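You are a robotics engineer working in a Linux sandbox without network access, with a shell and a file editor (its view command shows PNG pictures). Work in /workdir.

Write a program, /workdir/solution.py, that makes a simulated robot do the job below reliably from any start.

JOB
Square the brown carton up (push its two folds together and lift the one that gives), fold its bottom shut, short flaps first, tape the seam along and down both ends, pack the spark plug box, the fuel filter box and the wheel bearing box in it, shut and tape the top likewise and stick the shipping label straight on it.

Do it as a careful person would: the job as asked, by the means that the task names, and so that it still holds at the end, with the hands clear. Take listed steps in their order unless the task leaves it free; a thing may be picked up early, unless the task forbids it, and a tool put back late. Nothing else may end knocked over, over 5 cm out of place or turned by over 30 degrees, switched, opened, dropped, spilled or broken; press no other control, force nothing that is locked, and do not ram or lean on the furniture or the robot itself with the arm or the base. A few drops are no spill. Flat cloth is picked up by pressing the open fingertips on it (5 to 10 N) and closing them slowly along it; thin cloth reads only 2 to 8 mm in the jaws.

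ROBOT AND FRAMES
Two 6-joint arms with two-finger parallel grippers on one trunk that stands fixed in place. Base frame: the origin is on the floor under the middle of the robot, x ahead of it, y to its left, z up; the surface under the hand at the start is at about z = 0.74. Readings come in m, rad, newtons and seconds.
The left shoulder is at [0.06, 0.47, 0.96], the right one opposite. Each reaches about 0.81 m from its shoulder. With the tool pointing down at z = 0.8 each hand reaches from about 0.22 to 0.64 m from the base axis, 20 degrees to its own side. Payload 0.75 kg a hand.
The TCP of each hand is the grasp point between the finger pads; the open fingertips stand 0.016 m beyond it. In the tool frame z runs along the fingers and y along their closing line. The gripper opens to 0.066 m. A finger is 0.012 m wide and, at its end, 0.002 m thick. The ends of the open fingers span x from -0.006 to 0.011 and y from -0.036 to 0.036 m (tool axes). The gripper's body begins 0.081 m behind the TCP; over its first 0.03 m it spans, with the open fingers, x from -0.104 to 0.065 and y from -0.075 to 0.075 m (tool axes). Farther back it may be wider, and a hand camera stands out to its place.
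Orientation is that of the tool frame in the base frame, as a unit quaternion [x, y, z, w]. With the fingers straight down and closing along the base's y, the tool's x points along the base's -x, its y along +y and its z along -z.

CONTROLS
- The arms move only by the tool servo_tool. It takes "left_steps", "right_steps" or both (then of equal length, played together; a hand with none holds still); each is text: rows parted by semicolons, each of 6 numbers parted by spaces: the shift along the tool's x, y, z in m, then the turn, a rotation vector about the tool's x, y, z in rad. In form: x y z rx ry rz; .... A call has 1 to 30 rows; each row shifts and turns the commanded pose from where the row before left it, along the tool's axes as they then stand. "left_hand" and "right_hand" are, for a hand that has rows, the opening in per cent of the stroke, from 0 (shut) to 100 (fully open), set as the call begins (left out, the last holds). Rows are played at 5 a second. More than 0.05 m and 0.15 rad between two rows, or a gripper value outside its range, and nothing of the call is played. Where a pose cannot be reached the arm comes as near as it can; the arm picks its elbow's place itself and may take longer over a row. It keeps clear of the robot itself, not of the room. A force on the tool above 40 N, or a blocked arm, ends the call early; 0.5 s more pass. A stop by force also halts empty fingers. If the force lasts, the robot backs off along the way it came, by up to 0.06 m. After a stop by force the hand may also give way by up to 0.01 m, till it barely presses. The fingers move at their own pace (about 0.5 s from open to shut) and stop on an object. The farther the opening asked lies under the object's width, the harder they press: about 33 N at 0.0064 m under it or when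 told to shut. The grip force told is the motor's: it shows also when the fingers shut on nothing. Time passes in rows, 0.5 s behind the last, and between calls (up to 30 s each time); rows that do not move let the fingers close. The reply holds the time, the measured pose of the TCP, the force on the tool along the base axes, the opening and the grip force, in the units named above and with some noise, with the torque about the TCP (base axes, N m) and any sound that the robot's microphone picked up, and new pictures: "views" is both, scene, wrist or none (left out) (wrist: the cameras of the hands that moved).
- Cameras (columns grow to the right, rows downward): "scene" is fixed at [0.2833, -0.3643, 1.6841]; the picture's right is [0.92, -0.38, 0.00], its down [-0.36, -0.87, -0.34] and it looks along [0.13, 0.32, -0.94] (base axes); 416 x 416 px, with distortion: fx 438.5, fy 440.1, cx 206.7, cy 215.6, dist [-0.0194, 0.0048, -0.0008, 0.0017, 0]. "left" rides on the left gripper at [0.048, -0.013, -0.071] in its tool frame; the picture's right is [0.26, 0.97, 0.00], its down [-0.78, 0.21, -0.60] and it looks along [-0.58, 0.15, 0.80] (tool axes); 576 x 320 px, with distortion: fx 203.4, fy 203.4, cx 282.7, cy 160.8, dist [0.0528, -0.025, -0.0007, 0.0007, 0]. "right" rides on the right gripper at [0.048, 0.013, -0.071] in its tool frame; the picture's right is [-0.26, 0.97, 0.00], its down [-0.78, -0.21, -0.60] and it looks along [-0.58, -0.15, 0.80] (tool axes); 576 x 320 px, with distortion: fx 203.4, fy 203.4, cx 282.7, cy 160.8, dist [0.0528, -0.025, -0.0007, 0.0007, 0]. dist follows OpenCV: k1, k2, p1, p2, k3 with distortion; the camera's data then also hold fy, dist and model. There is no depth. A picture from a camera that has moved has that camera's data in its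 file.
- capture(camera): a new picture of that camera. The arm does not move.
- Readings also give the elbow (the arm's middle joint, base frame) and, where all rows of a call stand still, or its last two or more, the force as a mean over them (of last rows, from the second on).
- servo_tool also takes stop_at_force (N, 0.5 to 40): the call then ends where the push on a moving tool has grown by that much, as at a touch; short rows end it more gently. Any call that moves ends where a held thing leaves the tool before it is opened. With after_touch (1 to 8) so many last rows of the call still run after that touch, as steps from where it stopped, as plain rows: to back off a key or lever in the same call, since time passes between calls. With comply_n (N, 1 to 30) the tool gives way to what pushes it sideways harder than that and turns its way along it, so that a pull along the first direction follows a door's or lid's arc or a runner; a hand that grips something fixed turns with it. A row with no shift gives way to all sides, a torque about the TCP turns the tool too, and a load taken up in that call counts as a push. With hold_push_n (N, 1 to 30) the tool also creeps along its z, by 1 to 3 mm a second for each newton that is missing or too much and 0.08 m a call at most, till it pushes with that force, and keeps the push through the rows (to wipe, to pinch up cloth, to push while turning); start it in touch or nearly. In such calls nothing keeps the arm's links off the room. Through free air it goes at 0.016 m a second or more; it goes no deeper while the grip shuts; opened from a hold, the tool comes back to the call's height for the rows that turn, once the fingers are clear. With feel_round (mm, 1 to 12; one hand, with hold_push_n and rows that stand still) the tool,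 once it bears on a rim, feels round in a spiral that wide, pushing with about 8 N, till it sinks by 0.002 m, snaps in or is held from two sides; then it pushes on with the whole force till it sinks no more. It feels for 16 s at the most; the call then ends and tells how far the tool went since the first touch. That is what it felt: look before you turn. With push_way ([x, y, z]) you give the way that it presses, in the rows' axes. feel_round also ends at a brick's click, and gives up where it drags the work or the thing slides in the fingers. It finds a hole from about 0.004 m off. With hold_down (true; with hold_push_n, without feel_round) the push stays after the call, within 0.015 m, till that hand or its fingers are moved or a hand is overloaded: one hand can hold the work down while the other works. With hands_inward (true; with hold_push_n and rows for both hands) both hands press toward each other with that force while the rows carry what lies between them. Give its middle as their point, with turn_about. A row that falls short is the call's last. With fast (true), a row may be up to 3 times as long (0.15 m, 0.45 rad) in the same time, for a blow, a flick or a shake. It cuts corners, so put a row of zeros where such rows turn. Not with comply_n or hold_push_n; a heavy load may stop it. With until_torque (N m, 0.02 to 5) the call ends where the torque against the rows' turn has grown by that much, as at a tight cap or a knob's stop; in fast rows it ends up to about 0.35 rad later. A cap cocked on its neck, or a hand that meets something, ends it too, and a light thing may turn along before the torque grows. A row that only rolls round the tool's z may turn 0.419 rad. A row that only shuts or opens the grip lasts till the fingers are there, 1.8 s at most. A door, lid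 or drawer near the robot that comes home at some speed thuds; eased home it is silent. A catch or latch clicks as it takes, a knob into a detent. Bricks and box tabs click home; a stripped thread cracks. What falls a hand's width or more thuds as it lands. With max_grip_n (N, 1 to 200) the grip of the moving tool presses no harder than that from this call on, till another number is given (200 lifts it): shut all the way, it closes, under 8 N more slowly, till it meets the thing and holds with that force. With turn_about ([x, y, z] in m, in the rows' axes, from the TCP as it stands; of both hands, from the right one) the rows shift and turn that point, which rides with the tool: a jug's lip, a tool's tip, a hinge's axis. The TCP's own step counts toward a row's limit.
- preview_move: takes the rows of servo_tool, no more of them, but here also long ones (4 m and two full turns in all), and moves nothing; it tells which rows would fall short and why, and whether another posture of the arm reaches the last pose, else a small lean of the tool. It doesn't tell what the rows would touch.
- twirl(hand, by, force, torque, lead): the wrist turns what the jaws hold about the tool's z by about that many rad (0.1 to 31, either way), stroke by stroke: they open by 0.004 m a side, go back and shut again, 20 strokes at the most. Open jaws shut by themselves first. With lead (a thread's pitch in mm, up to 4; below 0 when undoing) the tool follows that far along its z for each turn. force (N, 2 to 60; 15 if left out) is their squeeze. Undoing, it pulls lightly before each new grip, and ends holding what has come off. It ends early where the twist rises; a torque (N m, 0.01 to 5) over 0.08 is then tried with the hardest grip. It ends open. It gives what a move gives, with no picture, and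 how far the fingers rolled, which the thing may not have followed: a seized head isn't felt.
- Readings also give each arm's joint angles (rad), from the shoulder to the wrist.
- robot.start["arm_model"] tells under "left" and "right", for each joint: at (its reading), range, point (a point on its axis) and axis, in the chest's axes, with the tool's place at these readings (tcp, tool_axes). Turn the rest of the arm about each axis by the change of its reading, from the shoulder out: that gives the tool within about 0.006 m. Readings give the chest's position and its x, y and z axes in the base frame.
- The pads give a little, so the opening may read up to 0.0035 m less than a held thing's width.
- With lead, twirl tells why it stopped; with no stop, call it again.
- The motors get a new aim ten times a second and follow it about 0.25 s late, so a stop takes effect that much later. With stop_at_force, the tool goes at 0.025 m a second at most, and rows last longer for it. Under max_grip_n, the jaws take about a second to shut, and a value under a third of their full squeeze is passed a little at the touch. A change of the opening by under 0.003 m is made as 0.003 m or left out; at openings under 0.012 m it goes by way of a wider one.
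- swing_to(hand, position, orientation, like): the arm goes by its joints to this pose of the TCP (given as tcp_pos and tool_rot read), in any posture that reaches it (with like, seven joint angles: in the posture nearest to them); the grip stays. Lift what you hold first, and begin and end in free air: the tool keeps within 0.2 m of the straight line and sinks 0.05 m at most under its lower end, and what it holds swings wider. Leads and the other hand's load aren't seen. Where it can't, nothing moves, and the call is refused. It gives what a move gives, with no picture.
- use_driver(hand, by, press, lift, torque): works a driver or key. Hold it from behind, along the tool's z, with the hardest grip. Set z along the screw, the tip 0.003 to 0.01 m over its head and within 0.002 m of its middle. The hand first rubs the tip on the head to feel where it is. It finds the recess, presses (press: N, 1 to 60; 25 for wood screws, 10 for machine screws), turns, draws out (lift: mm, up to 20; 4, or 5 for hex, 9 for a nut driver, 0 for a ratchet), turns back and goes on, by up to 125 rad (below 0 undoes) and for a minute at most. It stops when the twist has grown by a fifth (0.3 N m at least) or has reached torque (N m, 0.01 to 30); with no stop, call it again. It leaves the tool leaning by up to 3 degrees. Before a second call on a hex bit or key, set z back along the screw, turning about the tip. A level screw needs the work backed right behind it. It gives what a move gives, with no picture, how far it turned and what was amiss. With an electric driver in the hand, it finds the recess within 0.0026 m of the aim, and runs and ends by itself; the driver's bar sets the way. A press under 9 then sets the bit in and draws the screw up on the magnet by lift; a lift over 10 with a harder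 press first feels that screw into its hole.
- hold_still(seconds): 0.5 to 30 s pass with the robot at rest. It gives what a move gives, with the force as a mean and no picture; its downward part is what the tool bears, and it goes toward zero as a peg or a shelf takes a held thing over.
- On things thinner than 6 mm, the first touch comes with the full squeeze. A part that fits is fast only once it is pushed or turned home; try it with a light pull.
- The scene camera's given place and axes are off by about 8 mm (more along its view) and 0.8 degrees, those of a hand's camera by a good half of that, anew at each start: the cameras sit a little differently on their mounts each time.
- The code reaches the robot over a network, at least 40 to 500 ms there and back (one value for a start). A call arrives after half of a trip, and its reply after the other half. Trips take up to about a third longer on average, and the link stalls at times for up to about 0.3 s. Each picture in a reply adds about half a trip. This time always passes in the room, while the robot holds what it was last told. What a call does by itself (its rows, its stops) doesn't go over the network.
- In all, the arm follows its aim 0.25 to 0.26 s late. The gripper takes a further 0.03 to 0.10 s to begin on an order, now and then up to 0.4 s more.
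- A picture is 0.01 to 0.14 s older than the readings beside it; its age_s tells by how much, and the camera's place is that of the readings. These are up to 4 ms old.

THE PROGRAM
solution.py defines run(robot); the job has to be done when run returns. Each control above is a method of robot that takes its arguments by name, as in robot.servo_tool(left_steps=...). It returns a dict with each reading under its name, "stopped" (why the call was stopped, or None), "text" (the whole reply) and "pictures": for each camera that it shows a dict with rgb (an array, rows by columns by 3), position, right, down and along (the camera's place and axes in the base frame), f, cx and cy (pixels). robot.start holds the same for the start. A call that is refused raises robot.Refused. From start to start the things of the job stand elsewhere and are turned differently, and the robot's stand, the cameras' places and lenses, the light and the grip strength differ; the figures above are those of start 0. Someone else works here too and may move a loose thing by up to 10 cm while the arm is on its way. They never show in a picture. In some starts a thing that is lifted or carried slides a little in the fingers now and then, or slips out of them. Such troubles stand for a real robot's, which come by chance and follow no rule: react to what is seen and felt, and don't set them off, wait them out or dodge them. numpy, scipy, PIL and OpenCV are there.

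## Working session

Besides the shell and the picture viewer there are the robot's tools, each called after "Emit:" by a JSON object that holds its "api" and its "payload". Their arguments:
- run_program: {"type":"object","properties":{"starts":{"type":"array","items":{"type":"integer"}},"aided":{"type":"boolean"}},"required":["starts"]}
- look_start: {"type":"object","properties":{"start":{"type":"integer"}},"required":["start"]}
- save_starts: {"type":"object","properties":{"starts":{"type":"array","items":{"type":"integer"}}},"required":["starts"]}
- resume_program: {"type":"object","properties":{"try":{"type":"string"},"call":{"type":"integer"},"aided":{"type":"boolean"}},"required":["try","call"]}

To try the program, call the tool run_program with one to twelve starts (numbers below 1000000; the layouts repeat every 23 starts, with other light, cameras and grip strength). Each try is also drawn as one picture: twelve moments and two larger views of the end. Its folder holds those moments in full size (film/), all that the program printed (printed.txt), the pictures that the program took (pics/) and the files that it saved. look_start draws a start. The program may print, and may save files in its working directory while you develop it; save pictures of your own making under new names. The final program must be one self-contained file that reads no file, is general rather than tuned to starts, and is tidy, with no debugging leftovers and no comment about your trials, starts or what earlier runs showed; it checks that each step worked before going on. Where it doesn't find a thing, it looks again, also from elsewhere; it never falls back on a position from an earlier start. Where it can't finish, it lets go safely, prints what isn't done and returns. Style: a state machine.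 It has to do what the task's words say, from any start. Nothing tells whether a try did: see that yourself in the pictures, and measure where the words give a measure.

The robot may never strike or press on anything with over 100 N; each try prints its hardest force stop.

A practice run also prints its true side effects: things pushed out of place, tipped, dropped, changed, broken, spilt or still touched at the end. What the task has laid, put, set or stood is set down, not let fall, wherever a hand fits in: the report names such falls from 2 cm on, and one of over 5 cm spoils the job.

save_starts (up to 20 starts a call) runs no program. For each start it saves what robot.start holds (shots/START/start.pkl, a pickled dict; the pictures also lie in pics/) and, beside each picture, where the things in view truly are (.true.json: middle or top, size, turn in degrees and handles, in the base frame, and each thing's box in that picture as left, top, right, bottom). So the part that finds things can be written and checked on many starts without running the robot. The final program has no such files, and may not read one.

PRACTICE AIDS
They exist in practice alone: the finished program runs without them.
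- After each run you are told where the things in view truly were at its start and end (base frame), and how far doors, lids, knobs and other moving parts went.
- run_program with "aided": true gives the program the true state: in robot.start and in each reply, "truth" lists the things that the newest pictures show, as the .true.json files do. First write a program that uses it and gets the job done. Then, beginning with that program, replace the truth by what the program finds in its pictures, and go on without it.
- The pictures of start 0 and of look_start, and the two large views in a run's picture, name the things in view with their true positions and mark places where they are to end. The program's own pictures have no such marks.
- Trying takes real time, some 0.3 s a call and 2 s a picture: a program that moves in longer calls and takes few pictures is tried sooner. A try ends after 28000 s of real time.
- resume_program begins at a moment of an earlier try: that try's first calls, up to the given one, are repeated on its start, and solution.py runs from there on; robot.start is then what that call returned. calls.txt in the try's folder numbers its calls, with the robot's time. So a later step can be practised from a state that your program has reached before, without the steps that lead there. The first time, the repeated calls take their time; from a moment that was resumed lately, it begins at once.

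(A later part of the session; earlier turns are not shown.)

```bash
cd /workdir; cat src/p7_carton.py src/p6_grips.py src/p4_things.py
```

```text
# ---------------------------------------------------------------- squaring, turning and folding the carton

LANE = flat(0.43, 0.025, 0, TABLE)                # where the carton is opened and tumbled
WORK = {"bottom": flat(0.375, 0.035, 34 * DEG, TABLE), "packing": flat(0.348, 0.022, 24 * DEG, TABLE),
        "top": flat(0.423, 0.064, 42.5 * DEG, TABLE)}

# Stations of forks_on_folds. The tube is opened well past square, as it springs back, and then rolled onto an end wall.
OPENING = np.array([(8, 0, -0.035, 12, 2, 21, 0), (14, 0, -0.035, 13, 3, 16, 0), (22, 0, -0.035, 15, 4, 10, 0),
                    (30, 0, -0.035, 17, 6, 7, 0), (45, 4, -0.044, 22, 8, 4, 0), (60, 11, -0.052, 27, 8, 3, 0),
                    (90, 22, -0.09, 36, 8, 3, 0), (115, 35, -0.11, 44, 12, 3, 0), (130, 41, -0.12, 50, 16, 3, 0),
                    (138, 45, -0.13, 54, 20, 4, 0.001), (136, 55, -0.1, 46, 28, 5, 0.002),
                    (136, 66, -0.065, 37, 37, 5, 0.002), (134, 76, -0.02, 30, 44, 5, 0.002),
                    (120, 78, 0, 30, 44, 3, 0.001), (104, 82, 0.04, 28, 44, 2, 0), (88, 85, 0.068, 28, 42, 1, -0.001)])
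LANDING = LANE @ Pose(0.058 * Y)                  # where that crease ends up
FORK_TRIES = ((10, 2, 24), (9, 3, 26), (12, 1, 22))   # tilts of the left and right fingers, and push
# Where along its fold the right hand may stand, and its opening there.
FORK_SEATS = ((0, STROKE), (0.012, 0.054), (-0.012, 0.054), (0, 0.04), (0.02, 0.04), (-0.02, 0.04), (0.028, 0.024), (-0.028, 0.024))
SQUEEZE, LIFT = 14.0, 0.015
SQUEEZE_SHEAR = 2 * DEG                           # what the squeeze itself does to an open carton
SPLAY = {"bottom": (45, 22), "top": (115, 63)}    # how far the long flaps are bent outward, and where they stay


class Folder(Cell):
    """The states that work on the carton itself. Each returns the name of the next."""

    carton = spares_board = None
    boxes = ()                                    # those that are not yet packed
    end = "bottom"                                # the end that is being worked on
    shorts_down = False
    attempt = 0                                   # how often the present state has been entered before
    failed = None                                 # the state in which the carton was last seen to be amiss

    def flaps(self, *which):
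        return self.carton.shape[list(which)] / DEG

    @property
    def splayed(self):
        return self.flaps(LEFT, RIGHT).max() < 14 - SPLAY[self.end][1]

    @property
    def loose(self):
        """Whether no flap keeps the carton square."""
        return self.end == "bottom" and not self.shorts_down

    @property
    def bench(self):
        """Where the carton has to stand for what comes next."""
        packing = self.end == "top" and (self.boxes or self.flaps(LEFT, RIGHT).min() < 15)
        return WORK["packing" if packing else self.end]

    def astray(self, leeway):
        shift, swing = self.footing().gap(self.bench)
        return max(shift / 0.01, swing / (2.5 * DEG)) > leeway

    def fork_room(self, place, shift=0.0, width=STROKE):
        """How much room the hands have at the folds of a flat carton that lies at the place."""
        gaps = []
        for arm, tilt, frame, opening, spared in zip(self.both, FORK_TRIES[0], (place, place @ Pose(shift * X)),
                                                     (STROKE, width), (None, self.spares_board)):
            poses = [fork(arm.side, frame, arm.side * 0.19, 0.004 * (arm.side < 0), tilt)[0], forks_on_folds(arm.side, frame, *OPENING[4])[0]]
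            gaps.append(self.leeway(arm, poses, 1, self.obstacles(self.carton, self.table, spared), opening, 0.15))
        return min(gaps)

    def best_seat(self):
        return max(FORK_SEATS, key=lambda seat: min(self.fork_room(self.carton.pose, *seat), 0.005) + 0.03 * seat[1])

    def best_place(self):
        """The place near by that leaves most room at the folds, and that the flat carton can be slid to."""
        now = self.carton.pose

        def worth(place):
            shift, swing = now.gap(place)
            return min(self.fork_room(place), 0.012) - 0.03 * shift - 0.004 * swing - 0.02 * abs(place.p[0] - 0.45)

        places = [flat(x, y, yaw * DEG, TABLE) for x in (0.42, 0.45, 0.48)
                  for y in now.p[1] + np.arange(-0.06, 0.061, 0.006) for yaw in range(-20, 21, 5)]
        return next(self.slides(self.carton, places, worth), now)

    def make_room(self):
        """Slides the flat carton along the table if the fingers cannot get behind both of its folds."""
        blank, hands = self.carton, self.both
        if self.fork_room(blank.pose, *self.best_seat()) > 0.0045 - 0.0025 * self.attempt:
            return "square"
        self.approach(blank, lambda: {arm: dragging(arm.side, blank.pose, 0.05)[0] for arm in hands}, 1,
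                      left_hand=100, right_hand=100)
        start, goal = blank.pose, self.best_place()
        self.follow(hands, dragging, [(start, 0.01)], speed=0.08)
        self.follow(hands, dragging, [(start,)], speed=0.02)
        self.press({arm: -9 * Z for arm in hands})
        beyond = start.toward(goal, 1.2)
        self.press({arm: dragging(arm.side, start, 0, 9, beyond)[1] for arm in hands}, 2)
        self.follow(hands, dragging, [(start.toward(goal, t), 0, 9, beyond) for t in (0.25, 0.5, 0.75, 1)], speed=0.02, spin=0.2)
        self.expect(hands, 0.02, "the flat carton does not slide")
        self.press({arm: 0 * Z for arm in hands})
        self.follow(hands, dragging, [(goal, 0.05)], speed=0.08)
        blank.pose = goal
        self.find(blank, hands)
        return "make_room"

    def square(self):
        """Pushes the two folds together, lifts the right one, and leaves the opened tube on an end wall."""
        blank, hands = self.carton, self.both
        left_tilt, right_tilt, push = FORK_TRIES[self.attempt % len(FORK_TRIES)]
        shift, width = self.best_seat()

        def beside(side, out, left_up, right_up, force=0.0, left_down=0.0, right_down=0.0):
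            if side > 0:
                return fork(1, blank.pose, out, left_up, left_tilt, force, left_down)
            return fork(-1, blank.pose @ Pose(shift * X), -out, right_up, right_tilt, force, right_down)

        def opening(side, way, *station):
            return forks_on_folds(side, blank.pose.toward(LANE, way) @ Pose(shift * X * (side < 0)), *station)

        self.approach(blank, lambda: {arm: beside(arm.side, 0.193, 0.05, 0.05)[0] for arm in hands}, 1,
                      left_hand=100, right_hand=100 * width / STROKE)
        if self.fork_room(blank.pose, shift, width) < -0.002:
            raise Trouble("there is no room for the fingers behind the folds")
        self.follow(hands, beside, [(0.193, 0.016, 0.016)], speed=0.08)
        self.settle(*hands)
        self.follow(hands, beside, [(0.191, 0, 0.006)], speed=0.03)
        self.press({self.left: -7 * Z}, 3)
        self.follow(hands, beside, [(0.1835, -0.0015, 0.003, 0, 4, 2)], speed=0.02)
        self.press({arm: beside(arm.side, 0.1835, 0, 0, push, 9, 2)[1] for arm in hands})
        self.expect(hands, 0.01, "the fingers slid over a fold of the flat carton")
        self.follow(hands, beside, [(0.1835, -0.0015, 0.017, push, 9)], speed=0.01)
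        self.expect(hands, 0.009, "the fold was not lifted")
        stations = np.column_stack([np.interp(range(len(OPENING)), (4, 8), (0, 1)), OPENING])
        for first, last in ((0, 3), (3, 5), (5, 9), (9, len(stations) - 1)):
            self.follow(hands, opening, make_interp_spline(range(len(stations)), stations, 1)(
                np.linspace(first, last, 3 * (last - first) + 1)), speed=0.04 if last < 6 else 0.06)
            self.expect(hands, 0.012, "the carton did not open between the hands")
        self.move({self.left: [self.left.target.shifted(d) for d in (0.03 * Y, vec(0, 0.09, 0.03))],
                   self.right: [self.right.target.shifted(d) for d in (vec(0, -0.02, 0.01), vec(0, -0.06, 0.15))]}, speed=0.08)
        self.adopt(make_tube(LANDING))
        self.find(self.carton, hands)
        return "stand_up"

    def adopt(self, carton):
        """Takes this for the model of the carton from now on."""
        self.things[self.things.index(self.carton)] = self.carton = carton

    def footing(self):
        """Where the carton is on the table; for a lying one that leans, where it will be once it is squared."""
        K = self.carton.pose
        middle = K.p - 0.75 * END * K.R[2, 0] * K.R[:, 0]
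        return flat(*middle[:2], math.atan2(-K.R[0, 1], K.R[1, 1]), TABLE)

    def carry(self, pitch, stops, leans):
        """Takes the carton between the hands as it lies at the pitch, and tips and turns it through the stops.

        Each stop is a place and a pitch. The leans turn the left and right fingers about the line between the hands.
        """
        carton, hands = self.carton, self.both
        above, ahead = 0.032 * (self.end == "top"), 0.016 * (not self.loose)      # keep the left hand off the robot's stand
        eaves = 0.056 * max(0.0, -sin(self.flaps(LEFT, RIGHT).min())) * (self.end == "top")
        wide = 0.03 + eaves + END * abs(math.sin(carton.shape[0])) * (pitch != 0)

        def holding(side, place, pitch, lift=0.0, force=0.0, out=0.0, shear=0.0):
            middle = carton.stood(place, pitch).shifted(lift * Z) @ Pose((ahead * (side > 0) - side * SIDE * shear, 0, above))
            return palm(side, middle, leans[side < 0], force, out)

        self.approach(carton, lambda: {arm: holding(arm.side, self.footing(), pitch, 0.015, out=wide)[0] for arm in hands},
                      -1, left_hand=100, right_hand=0)
        start = (self.footing(), pitch)
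        shear = carton.shape[0] - SQUEEZE_SHEAR if pitch == 0 and self.loose else 0.0
        carton.shape[0] = 0
        self.follow(hands, holding, [(*start, 0, 0, out, shear) for out in (wide - 0.015, 0)], speed=0.03)
        self.press({arm: holding(arm.side, *start, 0, SQUEEZE)[1] for arm in hands})
        self.expect(hands, 0.012, "the carton is not between the hands")
        self.follow(hands, holding, [(*start, LIFT, SQUEEZE)], speed=0.04)
        for (a, first), (b, last) in zip([start, *stops], stops):
            self.follow(hands, holding, [(a.toward(b, t), first + t * (last - first), LIFT, SQUEEZE)
                                         for t in np.linspace(0.1, 1, 10)], speed=0.08, spin=0.4)
            carton.pose = carton.stood(b, last)
            self.expect(hands, 0.012, "the carton slipped from between the hands")
        self.follow(hands, holding, [(*stops[-1], -0.001, SQUEEZE)], speed=0.02)
        self.press({arm: 0 * Z for arm in hands})
        self.follow(hands, holding, [(*stops[-1], 0.002, 0, 0.012), (*stops[-1], 0.035, 0, 0.03 + 1.2 * eaves)], speed=0.04)

    def stand_up(self):
        """Stands the lying carton up, with the end that points toward the robot on top."""
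        self.carry(-90, [(LANE, -10), (self.bench, 0)], (20, 10))
        self.find(self.carton, self.both)
        return "place"

    def place(self):
        """Sets the standing carton right if it is not square or not where the arms can work on it."""
        if self.astray(2 if self.loose else 1.4 if self.bench is WORK["packing"] else 1) or self.loose and abs(self.carton.shape[0]) > 5.5 * DEG:
            self.carry(0, [(self.bench, 0)], (15 * (not self.loose), 0))
            self.find(self.carton, self.both)
            return "place"
        if self.shorts_down:
            return "fold_long"
        if not self.splayed:
            return "splay"
        return "fetch_box" if self.end == "top" and self.boxes else "fold_short"

    def lay_down(self):
        """Tips the carton, whose bottom is taped, away from the robot, so that its top points toward it."""
        self.carry(0, [(LANE, 10), (LANE, 90)], (-15, -15))
        self.find(self.carton, self.both)
        return "turn_to_top"

    def turn_to_top(self):
        self.adopt(Carton(self.carton.pose @ Pose(R=ry(math.pi)), [0] * 5 + [90 * DEG] * 4))
        self.end, self.shorts_down = "top", False
        return "stand_up"

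    def guesses(self):
        """How the carton may lie after the last failure, each way with the state that goes on from there."""
        if self.failed in ("make_room", "square"):
            return [("make_room", make_flat_carton(LANE)), ("stand_up", make_tube(LANDING))]
        shape, splay = self.carton.shape, -SPLAY[self.end][1]
        if self.failed == "stand_up":
            ways = [("stand_up", -90, shape), ("place", 0, shape)]
        elif self.failed == "lay_down":
            ways = [("turn_to_top", 90, shape), ("lay_down", 0, shape)]
        else:
            shorts, longs = ([88], (splay, -5, 40, 90)) if self.shorts_down else ((0, 45, 88), (0, splay))
            ways = [("place", 0, np.r_[shape[0], vec(*angles) * DEG, shape[5:]])
                    for angles in itertools.product(shorts, shorts, longs, longs) if self.shorts_down or angles[2] == angles[3]]
        return [(state, Carton(self.carton.stood(self.footing(), pitch), shape)) for state, pitch, shape in ways]

    def find_carton(self):
        """Looks how the carton lies after something has gone wrong with it."""
        x, y, z = EYES_FAR[self.attempt % len(EYES_FAR)]
        views = self.look_at(LANE @ (0.1 * Z), {arm: (x, y * arm.side, z) for arm in self.both})
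        guesses, shares = self.guesses(), []
        for _, guess in guesses:
            seek(guess, views, 0.12, 0.6)
            shares.append(refine(guess, views, self.obstacles(self.carton, self.table), guess.spread, Pose(guess.pose.p))[0])
        if max(shares) < 0.45:
            raise Trouble("the carton does not lie in any way that can be worked on")
        state, guess = guesses[np.argmax(shares)]
        self.adopt(guess)
        return state

    def bend(self, grip, stations, speed=0.04, within=0.011):
        """Leads both hands along the arcs of two flaps."""
        self.follow(self.both, grip, [(self.carton.pose, *np.atleast_1d(station)) for station in stations], speed=speed)
        self.expect(self.both, within, "a flap does not give")

    def rise(self, height):
        self.move({arm: arm.target.shifted(height * Z) for arm in self.both})

    def splay(self):
        """Bends the long flaps outward, so that the hands have room over the opening."""
        carton, hands = self.carton, self.both
        self.approach(carton, lambda: {arm: splaying(arm.side, carton.pose, -3)[0].shifted(0.045 * Z) for arm in hands}, 1,
                      left_hand=0, right_hand=0)
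        self.bend(splaying, [(-3, 0)], 0.06)
        self.settle(*hands)
        most, rest = SPLAY[self.end]
        self.bend(splaying, np.arange(5, most + 1, 10))
        self.pause(2)
        self.bend(splaying, [(angle, 0) for angle in np.linspace(most - 20, 0.5 * rest - 8, 4)], 0.06)
        self.rise(0.06)
        carton.shape[[LEFT, RIGHT]] = -rest * DEG
        self.find(carton, hands)
< truncated lines 262-267 >
...farther than level.

        They only pass between the long walls while the carton is square; opposite shifts of the hands shear it so.
        """
        carton, hands = self.carton, self.both
        self.approach(carton, lambda: {arm: folding_short(arm.side, carton.pose, -10)[0].shifted(0.045 * Z) for arm in hands},
                      1, left_hand=0, right_hand=0)
        self.bend(folding_short, [(-10, 0)], 0.08)
        self.settle(*hands)
        self.bend(folding_short, (0, 15, 30, 45, 60), within=0.014)
        for aside, angles in ((0.004, (65, 75, 90, 105)), (0.009, [105]), (-0.002, [105])):
            self.bend(folding_short, [(angle, 1, aside * self.loose) for angle in angles], within=0.02)
            if max((arm.pose.p - arm.target.p)[2] for arm in hands) < 0.008:
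                break
        else:
            raise Trouble("the short flaps do not pass between the long walls")
        self.bend(folding_short, (120, 135, 146, 156), within=0.013)
        self.pause(2.5)
        self.bend(folding_short, [(angle, 0) for angle in (120, 90, 55)], 0.05)
        self.rise(0.04)
        carton.shape[[NEAR, FAR]] = 88 * DEG
        self.find(carton, hands)
        if self.flaps(NEAR, FAR).min() < 76:
            raise Trouble("the short flaps did not stay down")
        self.shorts_down = True
        return "fold_long"

    def fold_long(self):
        """Folds the long flaps over the short ones and leaves the right hand on both."""
        carton, (left, right) = self.carton, self.both
        first = self.flaps(LEFT, RIGHT).min()
        self.approach(carton, lambda: {arm: folding_long(arm.side, carton.pose, first, 0, 0.02)[0].shifted(0.06 * Z)
                                       for arm in self.both}, 1, left_hand=0, right_hand=0)
        self.bend(folding_long, [(first, 0, 0.02)], 0.1)
        self.settle(left, right)
        self.bend(folding_long, [(first, 0.3), *np.linspace(min(first + 8, 90), 90, 13)], within=0.012)
        K = carton.pose
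        carton.shape[1:5] = 90 * DEG
        self.move({right: straddling(K, -0.015, 0.008)}, speed=0.005, right_hand=100)
        self.move({right: [straddling(K, -0.003, 0.008), straddling(K)]}, speed=0.02)
        self.press({right: -18 * Z, left: 0 * Z})
        self.move({left: left.target.back(0.1).shifted(0.05 * Z)}, left_hand=100)
        self.expect([right], 0.009, "the long flaps are not down")
        self.find(carton, [left])
        if self.flaps(LEFT, RIGHT).min() < 80:
            raise Trouble("a long flap got away from the fingers")
        if not self.astray(1.3):
            return "fetch_gun"
        self.press({right: 0 * Z})
        self.move({right: right.target.shifted(0.08 * Z)}, speed=0.05)
        carton.shape[[LEFT, RIGHT]] = 35 * DEG
        self.find(carton, self.both)
        return "place"


# ---------------------------------------------------------------- where the hands go; angles in degrees
# A function that takes a side (1 left, -1 right) gives the tool's pose and the force that it exerts there.

def sin(degrees):
    return math.sin(degrees * DEG)


def cos(degrees):
    return math.cos(degrees * DEG)


def slant(heading, tilt):
    """Fingers that point down and are tilted toward the heading."""
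    return rz(heading * DEG) @ ry(-tilt * DEG) @ DOWN


def corner_at(point, R, x=0.004):
    """Tool pose that puts the fingertips at the point; x picks their far edge (-0.002), middle or camera edge (0.01)."""
    return Pose(point - R @ vec(x, 0, TIP), R)


def resting(point, R, normal=Z):
    """Tool pose whose fingertips rest on a surface at the point."""
    return corner_at(point + normal * (abs(normal @ R) @ (0.006, 0.001, 0)), R)


def fork(side, frame, y, z, tilt, force=0.0, down=0.0):
    """Open fingers that stand against a fold of the carton."""
    pose = corner_at(vec(0, y, max(z, 0.012 * sin(tilt))), slant(-90 * side, tilt), -0.002)
    return frame @ pose, -side * force * frame.R[:, 1] - down * Z


def forks_on_folds(side, frame, opening, rise, crease, left_tilt, right_tilt, force, lift):
    """The tube stands on a crease, is opened so far, and its long lower wall has risen so far from the table."""
    spread, lifted = 0.0025 * sin(opening / 2), opening - rise
    if side > 0:
        return fork(1, frame, crease + 0.22 * cos(rise) + spread, 0.223 * sin(rise) - 0.001 + lift, left_tilt, force,
                    (3 + force / 4) * (rise < 1))
    return fork(-1, frame, crease - 0.148 * cos(lifted) - spread, max(0.154 * sin(lifted) - 0.002 + lift, 0.011),
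                right_tilt, force)


def dragging(side, frame, lift=0.0, force=0.0, goal=None):
    """Open fingers on top of the flat carton, which they draw toward the goal."""
    point = vec(0, side * 0.11, 0.007 + lift)
    draw = unit(goal @ point - frame @ point) if goal else np.zeros(3)
    return frame @ resting(point, slant(-90 * side, 15)), force * (0.4 * draw - Z)


def skew(side, K):
    """How far the right hand stays behind the carton's turn, to spare its reach."""
    return -0.7 * math.atan2(-K.R[0, 1], K.R[1, 1]) if side < 0 else 0.0


def palm(side, K, lean, force=0.0, out=0.0):
    """Fingertips against a long wall; they grip the card only while they point no more than a little downward."""
    normal, above = K.R @ (side * Y), K.R @ ry(lean * DEG) @ Z
    tilt = math.asin(min(sin(25), 0.2 / max(0.01, above[2]))) / DEG
    R = rz(skew(side, K)) @ aim(-(normal * cos(tilt) + above * sin(tilt)), -above)
    return tip_at(K.p + normal * (SIDE + 0.0015 + out + 0.002 * sin(tilt)), R), -force * normal


def splaying(side, K, angle, load=1.0):
    """Shut fingers that bend a long flap outward."""
    radius, tilt = 0.058, np.interp(angle, (30, 115), (33, 18 if side > 0 else 33))
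    way, normal = vec(0, side * sin(angle), cos(angle)), vec(0, -side * cos(angle), sin(angle))
    gap = SHEET + (FLAP - radius) * max(0.0, math.tan((tilt + 16 - angle) * DEG))
    point = vec(0, side * SIDE, LONG_HINGE) + radius * way + gap * normal
    return K @ corner_at(point, slant(-90 * side + skew(side, K) / DEG, tilt), 0.01), -load * 0.25 / radius * K.R @ normal


def folding_short(side, K, angle, load=1.0, aside=0.0):
    """Shut fingers that fold a short flap inward: the left hand the far one.

    The hands lean away from each other, and are turned so that the fingers' tapered sides do not shear the carton.
    """
    radius, lean = np.interp(angle, (20, 60, 90, 146), (0.058, 0.041, 0.037, 0.04)), np.interp(angle, (0, 50, 110, 140), (0, 6, 6, 0))
    way, normal = vec(-side * sin(angle), 0, cos(angle)), vec(side * cos(angle), 0, sin(angle))
    gap = SHEET + (FLAP - radius) * math.tan(max(0, 18 - angle) * DEG) + 0.002 * abs(cos(angle))
    point = vec(side * END, side * aside, SHORT_HINGE) + radius * way + gap * normal
    R = ry(side * lean * DEG) @ slant(-90 * side - 7, np.interp(angle, (20, 120), (28, 11)))
    return K @ corner_at(point, R, 0.01), -load * 0.22 / radius * K.R @ normal


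def folding_long(side, K, angle, load=1.0, out=0.0):
    """Shut fingers that fold a long flap inward. At first they slide toward its hinge, which holds the carton down."""
    radius = np.interp(angle, (-65, -18, 10), (0.064, 0.059, 0.056))
    way, normal = vec(0, -side * sin(angle), cos(angle)), vec(0, side * cos(angle), sin(angle))
    R = slant(-78 - K.yaw / DEG, 45) if side > 0 else slant(57, 50)
    gap = SHEET + (FLAP - radius) * math.tan(max(0, -18 - angle) * DEG)
    point = vec(0.03, side * (SIDE + out), LONG_HINGE) + radius * way + gap * normal
    steep = max(angle, 15)
    push = vec(0, side * cos(steep), sin(steep))
    return K @ resting(point, R, push), -load * 0.25 / radius * K.R @ push


def straddling(K, y=0.0, lift=0.0):
    """The right hand's open fingers across the seam, one on each long flap; the one on the left flap may be lifted."""
    R = slant(57, 50)
    across = unit(np.cross(R[:, 1] * np.sign(R[0, 1]), Z))
    return K @ resting(vec(0.03, y, LID + lift / 2), turn(-across * lift / STROKE) @ R)


def holding_side(K):
    """The right hand's open fingers on the right long flap, clear of the tape."""
    return K @ resting(vec(-0.02, -0.06, LID), slant(72, 50))


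GUN_MASS, GUN_CENTRE = 0.38, vec(-0.115, 0.05, 0)
GUN_GRIP = tip_at(vec(-0.19, 0.033, -0.014), DOWN @ rz(math.pi))       # the tool's pose in the gun's frame
ROLLER = 0.012


def about(point, R):
    return Pose(point - R @ point, R)


def grasping(G):
    """Fingers round the handle of the gun that lies at G, a little rolled to keep the forearm off its stop."""
    return (G @ about(vec(0, 0.033, 0), rx(-10 * DEG)) @ GUN_GRIP).shifted(-0.001 * Z)


def rolled(G, angle, lift=0.0):
    """The gun that lay at G, rolled up onto the rim of its roll, and turned there to spare the wrist."""
    rim, swing = vec(-0.106, 0.113, -0.027), max(0.0, 14 * DEG - G.yaw) * np.clip((angle - 30) / 55, 0, 1)
    return (G @ about(rim, rz(swing) @ rx(-angle * DEG))).shifted(lift * Z)


def gun_over(K, x, z, lean):
    """The gun with its roller across the seam, and its handle leaning from the upright toward the far end."""
    return K @ Pose((x, 0, z), ry(lean * DEG) @ np.column_stack([-Z, -X, Y]))


def taping(hold, K, x, z, lean, forward=0.0, up=0.0):
    """The tool's pose that puts the roller there while it exerts these forces; the wrist's roll gives under them."""
    G, force = gun_over(K, x, z, lean), K.R @ vec(forward, 0, up)
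    tool = G @ hold.inv()
    twist = (np.cross(G.p - tool.p, force) + np.cross(G @ GUN_CENTRE - tool.p, 9.81 * GUN_MASS * Z)) @ tool.R[:, 2]
    return tool @ Pose(R=rz(2.5 * DEG * twist)), force


def pinching(B, height, heading, lean, along):
    """Fingers round the top of a box whose middle is at B."""
    return B @ Pose(R=rz(heading * DEG)) @ corner_at(vec(along, 0, height / 2 - 0.011), slant(0, lean))


def hooking(edge, way, veer, tilt):
    """Poses of fingers that reach across a box, dip behind its far upper edge, draw it back so far, and rise from it."""
    dip = -0.007 * math.tan((74 - tilt) * DEG)
    stations = ((-0.05, 0.03), (-0.02, 0.005), (0.007, 0.004), (0.007, dip), (0.007 - way, dip), (-0.008 - way, 0.03))
    return [edge @ corner_at(vec(x, 0, z), slant(veer, tilt), 0.01) for x, z in stations]


def nipping(F, yaw, x, z, y=0.0):
    """Fingers above and below a label whose frame is F, turned by the yaw from its length."""
    return F @ tip_at(vec(x, y, z), ry(22 * DEG) @ rz(yaw * DEG) @ aim(X, Y)) @ Pose(-0.004 * X)


# ---------------------------------------------------------------- the things of the job

CARD = (TAN, ORANGE, WHITE)
END, SIDE, SHEET = 0.1115, 0.077, 0.00175        # middles of the carton's end and side walls; half the card's thickness
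SHORT_HINGE, LONG_HINGE, FLAP = 0.0465, 0.0505, 0.075
LID = LONG_HINGE + SHEET                         # outer face of the shut long flaps
NEAR, FAR, LEFT, RIGHT = range(1, 5)             # where the upper flaps' angles stand in the carton's shape


class Carton(Thing):
    """The squared carton: x runs along the seam, z toward the end that is being worked on.

    Its shape is the shear, then the inward angles of the four upper and of the four lower flaps.
    """

    taped = False                                # whether tape holds the upper flaps

    def __init__(self, pose, shape):
        super().__init__("carton", None, pose, 0.008)
        self.shape = np.array(shape, float)

    @property
    def spread(self):
        if self.pose.R[2, 2] < 0.5:
            return 0.02, 0.02, 0.003, 0.08, 0, 0.1, 0.08
        return (0.02, 0.02, 0, 0, 0, 0.1, 0.02) + (0 if self.taped else 0.2,) * 4

    def parts(self, shape):
        shear = shape[0]
        across = SIDE * (rz(shear) @ Y)
        walls = ((-END * X, math.pi + shear, SIDE, SHORT_HINGE), (END * X, shear, SIDE, SHORT_HINGE),
                 (across, math.pi / 2, END, LONG_HINGE), (-across, -math.pi / 2, END, LONG_HINGE))
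        walls = [(Pose(middle, rz(yaw)), width, hinge) for middle, yaw, width, hinge in walls]
        parts = [Solid(wall, (SHEET, width + SHEET, hinge), CARD) for wall, width, hinge in walls]
        for up, angles in ((1, shape[1:5]), (-1, shape[5:])):
            for (wall, width, hinge), angle in zip(walls, angles):
                frame = wall @ Pose(up * hinge * Z, ry(-up * angle)) @ Pose(up * FLAP / 2 * Z)
                parts.append(Solid(frame, (SHEET, width - 0.0045, FLAP / 2), CARD))
        return parts

    def stood(self, place, pitch):
        """Its pose when it is tipped about its y by the pitch and just touches the table at the place."""
        R = place.R @ ry(pitch * DEG)
        depth = -min((part.points(1.0) @ R[2]).min() for part in self.parts(self.shape))
        return Pose((*place.p[:2], TABLE + depth), R)


def make_tube(crease):
    """The opened carton as it springs back while it lies on an end wall that starts from this crease."""
    rise, shear = 78 * DEG, -12 * DEG
    return Carton(crease @ Pose(END * (rx(rise) @ Y) - SIDE * Y + SHEET * Z, rx(shear) @ ry(-90 * DEG)), [shear] + [0] * 8)


def make_flat_carton(place):
    return Thing("flat carton", [Solid(Pose(0.0055 * Z), (0.1245, 0.1825, 0.004), CARD)], place, 0.012)


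def make_box(name, size, colours):
    return Thing(name, [Solid(Pose(), vec(*size) / 2, colours)], Pose((0, 0, BOARD_TOP + size[2] / 2)), 0.003)


def make_gun():
    """The tape gun: its frame lies in the roller, x away from the handle, y toward the roll, z along the roller."""
    parts = [Solid(Pose((-0.2295, 0.033, 0)), (0.0645, 0.0103, 0.016), (RED,)),
             Solid(Pose((-0.106, 0.06, 0)), (0.036, 0.036, 0.0245), (RED,), 24),
             Solid(Pose((-0.106, 0.06, 0)), (0.053, 0.053, 0.024), (ORANGE, RED), 24),
             Solid(flat(-0.033, 0.034, -61 * DEG), (0.045, 0.0003, 0.024), (ORANGE, TAN)),
             Solid(Pose(), (0.012, 0.012, 0.027), sides=12),
             Solid(Pose((-0.124, 0.047, -0.0275)), (0.054, 0.029, 0.0015)),
             Solid(flat(-0.045, 0.028, -32 * DEG, -0.0275), (0.05, 0.016, 0.0015))]
    return Thing("tape gun", parts, Pose((0, 0, BOARD_TOP + 0.029)), 0.004)


def make_label():
    return Thing("label", [Solid(Pose(), (0.057, 0.038, 0.0002), (WHITE,))], Pose((0, 0, BOARD_TOP + 0.075)), 0.005)


def make_feeder(place):
    """The label feeder, and some room round the end of the label that stands out from it."""
    parts = [Solid(Pose((0.004, 0, 0.0375)), (0.055, 0.06, 0.0375)), Solid(Pose((-0.057, 0, 0.078)), (0.027, 0.039, 0.007))]
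    return Thing("feeder", parts, place)


def make_leaflet():
    """The leaflet on its stand; its frame lies in its lower edge."""
    sheet = Pose(R=ry(30 * DEG)) @ Pose(0.152 * Z)
    return Thing("leaflet", [Solid(sheet, (0.001, 0.21, 0.152), (WHITE, TAN))], Pose((0, 0, TABLE)), 0.015)


def block(name, place, size):
    """A plain box that stands at the place and only has to be kept clear of."""
    return Thing(name, [Solid(Pose(size[2] / 2 * Z), vec(*size) / 2)], place)
```

```bash
cd /workdir; cat src/p3_sight.py; cat dev/devjob.py; cat dev/f7.py dev/lg.sh dev/build.sh
```

```text
# ---------------------------------------------------------------- models of things, and finding them in pictures

@lru_cache
def prism(sides):
    """Normals of the faces of a unit prism about z, and its edges: both ends and both faces."""
    angles = np.arange(sides) * 2 * math.pi / sides
    normals = np.vstack([[rz(a) @ X for a in angles], Z, -Z])
    corners = [rz(a) @ vec(1, math.tan(math.pi / sides), 0) for a in angles]
    edges = [edge for i, c in enumerate(corners) for edge in (
        (c - Z, c + Z, i, (i + 1) % sides), (corners[i - 1] + Z, c + Z, i, sides), (corners[i - 1] - Z, c - Z, i, sides + 1))]
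    return (normals, *(np.array(column) for column in zip(*edges)))


class Solid:
    """A box, or a cylinder about its z, and the colours that it shows, the main one first."""

    def __init__(self, frame, half, colours=(), sides=4):
        self.frame, self.half, self.colours, self.sides = frame, np.asarray(half, float), colours, sides

    def placed(self, pose):
        return Solid(pose @ self.frame, self.half, self.colours, self.sides)

    def distance(self, points):
        local = abs(self.frame.inv() @ points)
        if self.sides > 4:
            local[..., 0], local[..., 1] = np.hypot(local[..., 0], local[..., 1]), 0
        out = local - self.half
        return np.linalg.norm(np.maximum(out, 0), axis=-1) + np.minimum(out.max(-1), 0)

    def points(self, step):
        """Points all over the solid."""
        half = self.half * (0.7, 0.7, 1) if self.sides > 4 else self.half
        return self.frame @ lattice(-half, half, step)

    def hides(self, eye, points):
        normals = prism(self.sides)[0]
        start, end = ((self.frame.inv() @ p) / self.half @ normals.T for p in (eye, points))
        with np.errstate(divide="ignore", invalid="ignore"):
            reach = (1 - start) / (end - start)
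        enters, leaves = np.where(end < start, reach, 0).max(1), np.where(end >= start, reach, 1).min(1)
        return (leaves - np.maximum(enters, 0)) * np.linalg.norm(points - eye, axis=1) > 0.0015

    def contour(self, eye, step):
        """Points of the outline as seen from the eye, and the way it runs there, in the solid's frame."""
        normals, start, end, first, second = prism(self.sides)
        facing = normals @ ((self.frame.inv() @ eye) / self.half) > 1
        rim = facing[first] != facing[second]
        start, run = start[rim] * self.half, (end - start)[rim] * self.half
        length = np.linalg.norm(run, axis=1)
        counts = np.round(length / step).astype(int)
        which = np.repeat(np.arange(len(run)), counts)
        shares = (np.arange(len(which)) - (counts.cumsum() - counts)[which] + 0.5) / counts[which]
        return start[which] + run[which] * shares[:, None], (run / length[:, None])[which]


class Thing:
    """Something on the table or in a hand: solids in a frame that may be found anew."""

    spread = (0.02, 0.02, 0, 0, 0, 0.1)       # how far it may be off along and about each axis, then in its shape

    def __init__(self, name, parts, pose=None, step=0.005):
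        self.name, self.fixed, self.pose, self.step = name, parts, pose or Pose(), step
        self.shape = np.zeros(0)
        self.hold = None                      # its pose in the frame of the tool that carries it

    def parts(self, shape):
        return self.fixed

    def moved(self, change, frame):
        """Pose and shape after a shift and turn in the frame and a change of the shape."""
        return frame @ nudge(change) @ frame.inv() @ self.pose, self.shape + change[6:]

    def built(self, pose, shape):
        return [part.placed(pose) for part in self.parts(shape)]

    @property
    def solids(self):
        return self.built(self.pose, self.shape)

    @property
    def middle(self):
        return np.mean([solid.frame.p for solid in self.solids], axis=0)

    @cached_property
    def cloud(self):
        return np.vstack([part.points(0.025) for part in self.parts(self.shape)])


class Outline:
    """Points on the visible outlines of solids in one view, with the edges that lie near each."""

    def __init__(self, view, solids, screens, step, reach, only=None):
        eye = view.pose.p
        chosen = [i for i, solid in enumerate(solids) if solid.colours and only in (None, i)]
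        rims = [solids[i].contour(eye, step) for i in chosen]
        self.view, self.owner = view, np.repeat(chosen, [len(rim[0]) for rim in rims])
        self.local, runs = (np.vstack(part) for part in zip(*rims))
        points = self.points(solids)
        uv = view.project(points)
        along = view.project(self.points(solids, 0.001 * runs)) - uv
        seen = view.shows(uv) & (np.linalg.norm(along, axis=1) > 0.1)
        for solid in solids + screens:
            seen[seen] = ~solid.hides(eye, points[seen])
        beyond = self.points(solids, 0.1 * self.local)
        for solid in solids:
            seen &= solid.distance(beyond) > 0.001          # no edge shows where one solid runs on into the next
        inward = view.project(self.points(solids, -0.01 * self.local))[seen] - uv[seen]
        self.owner, self.local, self.uv, along = self.owner[seen], self.local[seen], uv[seen], along[seen]
        along /= np.linalg.norm(along, axis=1, keepdims=True)
        self.out = along[:, ::-1] * (1, -1)
        self.out *= -np.sign((self.out * inward).sum(1))[:, None]
        self.places = self.weights = np.zeros((0, 1))
        self.clear = np.zeros(0, bool)
        if seen.any():
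            self.search(solids, along, reach)

    def points(self, solids, shift=0.0):
        turns, places = (np.array([getattr(s.frame, part) for s in solids])[self.owner] for part in "Rp")
        return np.einsum("nij,nj->ni", turns, self.local + shift) + places

    def search(self, solids, along, reach):
        steps = np.arange(-reach - 3, reach + 4)
        line = self.uv[:, None] + self.out[:, None] * steps[:, None]
        slopes = np.stack([pick(image, line) for image in self.view.slopes], -1)
        across, lengthwise = (np.linalg.norm(np.einsum("nscd,nd->nsc", slopes, way), axis=2) for way in (self.out, along))
        before, peak, after = across[:, 2:-4], across[:, 3:-3], across[:, 4:-2]
        colours = pick(self.view.colours, line, cv2.INTER_NEAREST)
        own = np.array([np.isin(np.arange(8), solid.colours) for solid in solids])[self.owner[:, None], colours]
        strength = np.clip((peak - 2 * lengthwise[:, 3:-3] - 0.01) / 0.05, 0, 1) * (peak > before) * (peak >= after)
        self.weights = (strength * own[:, :-6] * np.where(own[:, 6:], 0.5, 1.0)
                        * np.where(colours[:, 6:] == UNCLEAR, 0.3, 1.0))
        self.places = steps[3:-3] + 0.5 * (before - after) / np.minimum(before - 2 * peak + after, -1e-9) * (strength > 0)
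        self.clear = (colours[:, [reach, reach + 6]] != UNCLEAR).all(1)

    def pull(self, blur):
        """How surely each point has an edge within about so many pixels, and how far out that lies."""
        odds = self.weights * np.exp(-0.5 * (self.places / blur) ** 2)
        total = odds.sum(1)
        return total / (total + 0.2), (odds * self.places).sum(1) / (total + 1e-9)


def refine(thing, views, screens, spread, frame, blur=6.0):
    """Fits a thing's outline to the edges in the views; spread tells how far each figure may be off in the frame.

    Returns the share of the outline that has an edge, and the number of its points in clear view.
    """
    spread = np.r_[spread, np.zeros(6 + len(thing.shape) - len(spread))]
    free, change = np.nonzero(spread)[0], np.zeros(len(spread))
    for blur in np.geomspace(max(blur, 1000 * thing.step), 1.2, 11):
        solids = thing.built(*thing.moved(change, frame))
        varied = [thing.built(*thing.moved(change + 1e-4 * np.eye(len(spread))[i], frame)) for i in free]
        H, g = np.diag(spread[free] ** -2.0), -change[free] / spread[free] ** 2
        found = count = 0
        for view in views:
            line = Outline(view, solids, screens, thing.step, math.ceil(2.5 * blur))
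            if not len(line.uv):
                continue
            sure, offset = line.pull(blur)
            J = np.column_stack([((view.project(line.points(s)) - line.uv) * line.out).sum(1) for s in varied]) / 1e-4
            H += J.T @ (J * sure[:, None]) * 0.1 / blur
            g += J.T @ (sure * offset) * 0.1 / blur
            found, count = found + (sure[line.clear] > 0.4).sum(), count + line.clear.sum()
        change[free] += np.linalg.solve(H, g) * (1.5 if blur > 2 else 1.0)
    thing.pose, thing.shape = thing.moved(change, frame)
    return found / max(count, 1), count


def votes(solids, views, step, poses, against=1.0):
    """For each pose, how well the colours in the views agree with the solids standing there: -1 to 1."""
    turns, places = np.array([pose.R for pose in poses]), np.array([pose.p for pose in poses])
    total, count = np.zeros(len(poses)), 0
    for solid in solids:
        if not solid.colours:
            continue
        worth = np.float32([0, -1, -1, -0.3, -0.3, -0.3, -0.3, -0.3]) * against
        worth[list(solid.colours[1:])], worth[solid.colours[0]] = 0, 1
        inner = Solid(solid.frame, np.maximum(solid.half - 0.003, 0), sides=solid.sides).points(step)
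        points = np.einsum("pij,nj->pni", turns, inner) + places[:, None]
        for view in views:
            total += worth[pick(view.colours, view.project(points).reshape(len(poses), -1, 2), cv2.INTER_NEAREST)].sum(1)
            count += len(inner)
    return total / count


def seek(thing, views, reach, swing):
    """Puts a thing where its colours are, within a reach and a turn about the upright from where it was."""
    rng = np.random.default_rng(0)
    parts, span = thing.parts(thing.shape), vec(reach, reach, swing)
    trials = rng.uniform(-span, span, (2500, 3))
    for against, blur in ((0, 0.15), (0.3, 0.08), (1, 0.04), (1, 0.02), (1, 0.0)):
        poses = [Pose(thing.pose.p + (x, y, 0), rz(yaw) @ thing.pose.R) for x, y, yaw in trials]
        best = np.argsort(-votes(parts, views, 5 * thing.step, poses, against))[:15]
        trials = np.vstack([trials[best], np.repeat(trials[best], 25, 0) + rng.normal(0, blur * span, (375, 3))])
    thing.pose = poses[best[0]]
"""Dev(Machine): logs, checkpoints per state (ck_<n>_<state>.pkl), resumes by clock+joints."""
from harness import *
import load
def mm(v): return np.round(np.asarray(v)*1000).astype(int).tolist()
def dg(v): return np.round(np.asarray(v)/DEG).astype(int).tolist()
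def true_carton(T):
    g=lambda n:T.get(('brown carton '+n).strip())
    W={n:vec(*g(n)['centre']) for n in ('','back wall','left wall','right wall') if g(n)}
    fl=' '.join('%s%s%.0f'%(w[2][0].upper(),w[3][0],t['now']) for n,t in sorted(T.items()) for w in [n.split()] if n.endswith('flap') and abs(t['now'])>3)
    if len(W)<3: return 'walls %d %s'%(len(W),fl)
    for a,b,c,d in (('','back wall','left wall','right wall'),('left wall','right wall','','back wall')):
        for a,b in ((a,b),(b,a)):
            if a not in W: W[a]=W[c]+W[d]-W[b]
    c=np.mean(list(W.values()),0); x=W['left wall']-W['right wall']; y=W['']-W['back wall']
    s=math.asin(np.clip(unit(x)@unit(y),-1,1))/DEG
    if abs(unit(x)[2])>0.03 or abs(unit(y)[2])>0.03: fl+=' rise%.0f/%.0f'%(math.asin(unit(x)[2])/DEG,math.asin(unit(y)[2])/DEG)
    if abs(unit(x)[2])<0.5: h=wrap(math.atan2(x[1],x[0]),math.pi)/DEG
    else: h=wrap(math.atan2(y[1],y[0])-math.pi/2,math.pi)/DEG
    return 'TRUE %s h%.1f s%.1f %s'%(mm(c),h,s,fl)
class Dev(Machine):
    STOP=None; RECOVER=False; QUIET=False
    def fit(s,thing,views):
        before=thing.pose; got=[]; real=load.refine
        def spy(*a,**k): r=real(*a,**k); got.append(r); got.append((thing.pose,thing.shape)); return r
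        load.refine=spy
        try: ok=super().fit(thing,views)
        finally: load.refine=real
        if s.state!='take_stock' or not ok:
            (sh,n),(P,S)=got[:2]; d,a=before.gap(P); T=s.robot.fresh; t=''
            if thing.name=='carton': t='%s %s'%(dg(S[:5]),true_carton(T))
            else:
                nm={'flat carton':'brown carton','tape gun':'red tape gun','label':'shipping label'}.get(thing.name,thing.name)
                tt=[v for k,v in T.items() if k.endswith(nm)]
                if tt: t='TRUE %s y%.0f'%(mm(tt[0]['centre']),tt[0]['yaw'])
            say(' %d fit %s %s v%d %.2f/%d d%.0f,%.1f %s h%.1f %s'%(s.robot.n,thing.name[:6],'ok' if ok else 'NO',len(views),sh,n,d*1000,a/DEG,mm(P.p),math.atan2(-P.R[0,1],P.R[1,1])/DEG,t))
        return ok
    def expect(s,arms,within,trouble):
        if max(a.miss for a in arms)>0.55*within:
            say(' %d exp %s: %s'%(s.robot.n,trouble[:22],' '.join('%s%s F%s'%(a.name[0],mm(a.pose.p-a.target.p),np.round(a.force).astype(int).tolist()) for a in arms)))
        super().expect(arms,within,trouble)
    def gauge(s,arm,*spread):
        before=arm.held.hold; super().gauge(arm,*spread); G=arm.pose@before; t=s.robot.fresh.get('red tape gun')
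        if arm.held is s.gun: tr=gun_off(G,true_gun(t,G)) if t else ''
        else:
            t=[v for k,v in s.robot.fresh.items() if k.endswith(arm.held.name)]
            tr='%s yaw%.0f tilt%.0f'%(mm(G.inv()@vec(*t[0]['centre'])),wrap(t[0]['yaw']*DEG-G.yaw,math.pi/2)/DEG,t[0]['tilt']) if t else ''
        say(' %d gauge'%s.robot.n,gun_off(G,arm.held.pose),dg(arm.held.shape),'TRUE',tr)
    def take_aim(s):
        super().take_aim(); t=s.robot.fresh.get('red tape gun'); G=s.left.pose@s.gun.hold
        say(' %d aim'%s.robot.n,gun_off(G,s.gun.pose),'TRUE',gun_off(G,true_gun(t,G)) if t else '')
    def roll(s,*st,**k):
        super().roll(*st,**k); t=s.robot.fresh.get('red tape gun'); K=s.carton.pose; G=s.left.pose@s.gun.hold
        if t: G=true_gun(t,G)
        k=K.inv()@G; say(' %d roll'%s.robot.n,[round(float(x),3) for x in st[-1]],'T' if t else 'm',mm(k.p),'lean %.0f ax %s'%(math.atan2(-k.R[0,0],-k.R[2,0])/DEG,dg(k.R[[0,2],2])),'r',mm(s.right.pose.p-s.right.target.p),'dw%.1f'%((s.left.width-s.handle_width)*1000))
    def tape_in(s,v):
        r=super().tape_in(v); keep=load.SEAM; d=np.arange(0.004,0.1,0.003); load.SEAM=np.r_[-END-SHEET-d,END+SHEET+d]
        try: f=super().tape_in(v).reshape(2,-1)
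        finally: load.SEAM=keep
        if v.arm: say('  tape',v.arm.name[0],''.join('-.#'[int(x)+1] for x in r),'legs',[''.join('-.#'[int(x)+1] for x in row) for row in f if row.any()])
        return r
    TRACE={}
    def errs(s): return ' '.join('%s%s F%s'%(a.name[0],mm(a.pose.p-a.target.p),np.round(a.force).astype(int).tolist()) for a in s.both)
    def follow(s,arms,grip,stations,**o):
        k,cams=s.TRACE.get(grip.__name__,(0,()))
        if not k: return super().follow(arms,grip,stations,**o)
        for i in range(0,len(stations),k):
            super().follow(arms,grip,stations[i:i+k],**o); e=s.errs()
            for c in cams: s.look(c)
            say(' %d tr'%s.robot.n,[round(float(x),3) for x in stations[i:i+k][-1] if np.isscalar(x)][:3],e,true_carton(s.robot.fresh))
    def checkpoint(s,name=None):
        if 'clock' not in s.robot.last: s.pause(0.5)
        px=s.robot; s.robot=None; e=px.last
        key=(round(e['clock'],2),tuple(np.round(s.left.q,3)),tuple(np.round(s.right.q,3)))
        fn='ck_%03d_%s.pkl'%(px.n,name or s.state); cls=s.__class__; s.__class__=Dev; pickle.dump((s,px.n),open(fn,'wb')); s.robot=px; s.__class__=cls
        with open('ck_index.txt','a') as f: f.write(json.dumps([key[0],key[1]+key[2],fn,px.n])+'\n')
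    def step(s):
        if s.STOP and s.STOP(s): say('STOP before',s.state,s.end,'call',s.robot.n,'t%.0f'%s.robot.clock); s.state=None; return
        if s.robot.n: s.checkpoint()
        say('== %s %s call %d t%.0f'%(s.state,s.end,s.robot.n,s.robot.clock))
        super().step()
    def recover(s,trouble):
        say('TROUBLE',s.state,s.end,'call',s.robot.n,trouble,[l.strip().split('/')[-1] for l in traceback.format_exc().splitlines() if '/src/p' in l][1:4])
        for c in ('scene','left','right'): s.look(c)
        say(true_carton(s.robot.fresh)); s.troubles=getattr(s,'troubles',0)+1
        if s.troubles>s.RECOVER: return None
        return super().recover(trouble)
def start(robot,cls=Dev):
    e=robot.start
    if e['clock']<0.5:
        px=Proxy(robot); j=cls(px); px.body=j; return j
    best=None
    for d,line in [(f.split('/')[-2],l) for f in sorted(glob.glob('/workdir/runs/*/ck_index.txt')) for l in open(f)]:
        t,q,fn,n=json.loads(line)
        qq=np.r_[np.delete(e['left_joint angles'],2),np.delete(e['right_joint angles'],2)] if 'left_joint angles' in e else np.array(q)
        miss=abs(t-e['clock'])+100*abs(qq-q).max()
        if best is None or miss<=best[0]: best=(miss,d,fn)
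    j,n=pickle.load(open('/workdir/runs/%s/%s'%best[1:],'rb')); j.__class__=cls; j.troubles=0
    if 'blank' in j.__dict__ and j.carton is None: j.carton=j.blank
    if not hasattr(j,'undone'): j.visits=Counter(); j.undone=Machine(robot).undone
    px=Proxy(robot,n); j.robot=px; px.body=j; j.read(e); say('RESUMED',best); return j
def go(robot,stop=None,recover=False,cls=Dev):
    try:
        j=start(robot,cls); cls.STOP=staticmethod(stop) if stop else None; cls.RECOVER=recover
        j.work(); say('END t%.0f wall %.0f calls %d'%(j.robot.clock,time.time()-j.robot.t0,j.robot.n),'undone',len(j.undone))
    except Exception: say(traceback.format_exc()[-1200:])
def true_gun(t,G):
    from scipy.optimize import least_squares
    def f(x):
        P=G@nudge(x)
        return np.r_[(P@vec(-0.141,0.05,0)-t['centre'])/0.0005,(P@vec(-0.234,0.033,0)-t['handles'][0])/0.0005,(math.acos(min(1,P.R[2,2]))/DEG-t['tilt'])/0.4,wrap(P.yaw-t['yaw']*DEG)/DEG/0.4*np.hypot(*P.R[:2,0]),x[3:]/0.1]
    return G@nudge(least_squares(f,np.zeros(6)).x)
def gun_off(G,P):
    D=G.inv()@P; return '%s %s'%(mm(D.p),np.round(rotvec(D.R)/DEG,1).tolist())
from devjob import *
def run(robot): go(robot,recover=6)
#!/bin/bash
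# dev/lg.sh RUN [grep pattern] [tail n]: logs of all starts of a run (default newest)
r=${1:-$(ls -d /workdir/runs/* | tail -1 | xargs basename | cut -d_ -f1)}
for d in $(ls -d /workdir/runs/${r}* | sort -V); do echo "--- $(basename $d)"; grep -E "${2:-.}" $d/log.txt | tail -${3:-1000} | cut -c1-${W:-200} | sed -E 's/, /,/g'; done
#!/bin/bash
cat /workdir/src/p*.py > /workdir/solution.py; cd /workdir; python3 -c "import ast;ast.parse(open('solution.py').read())" && wc solution.py
```

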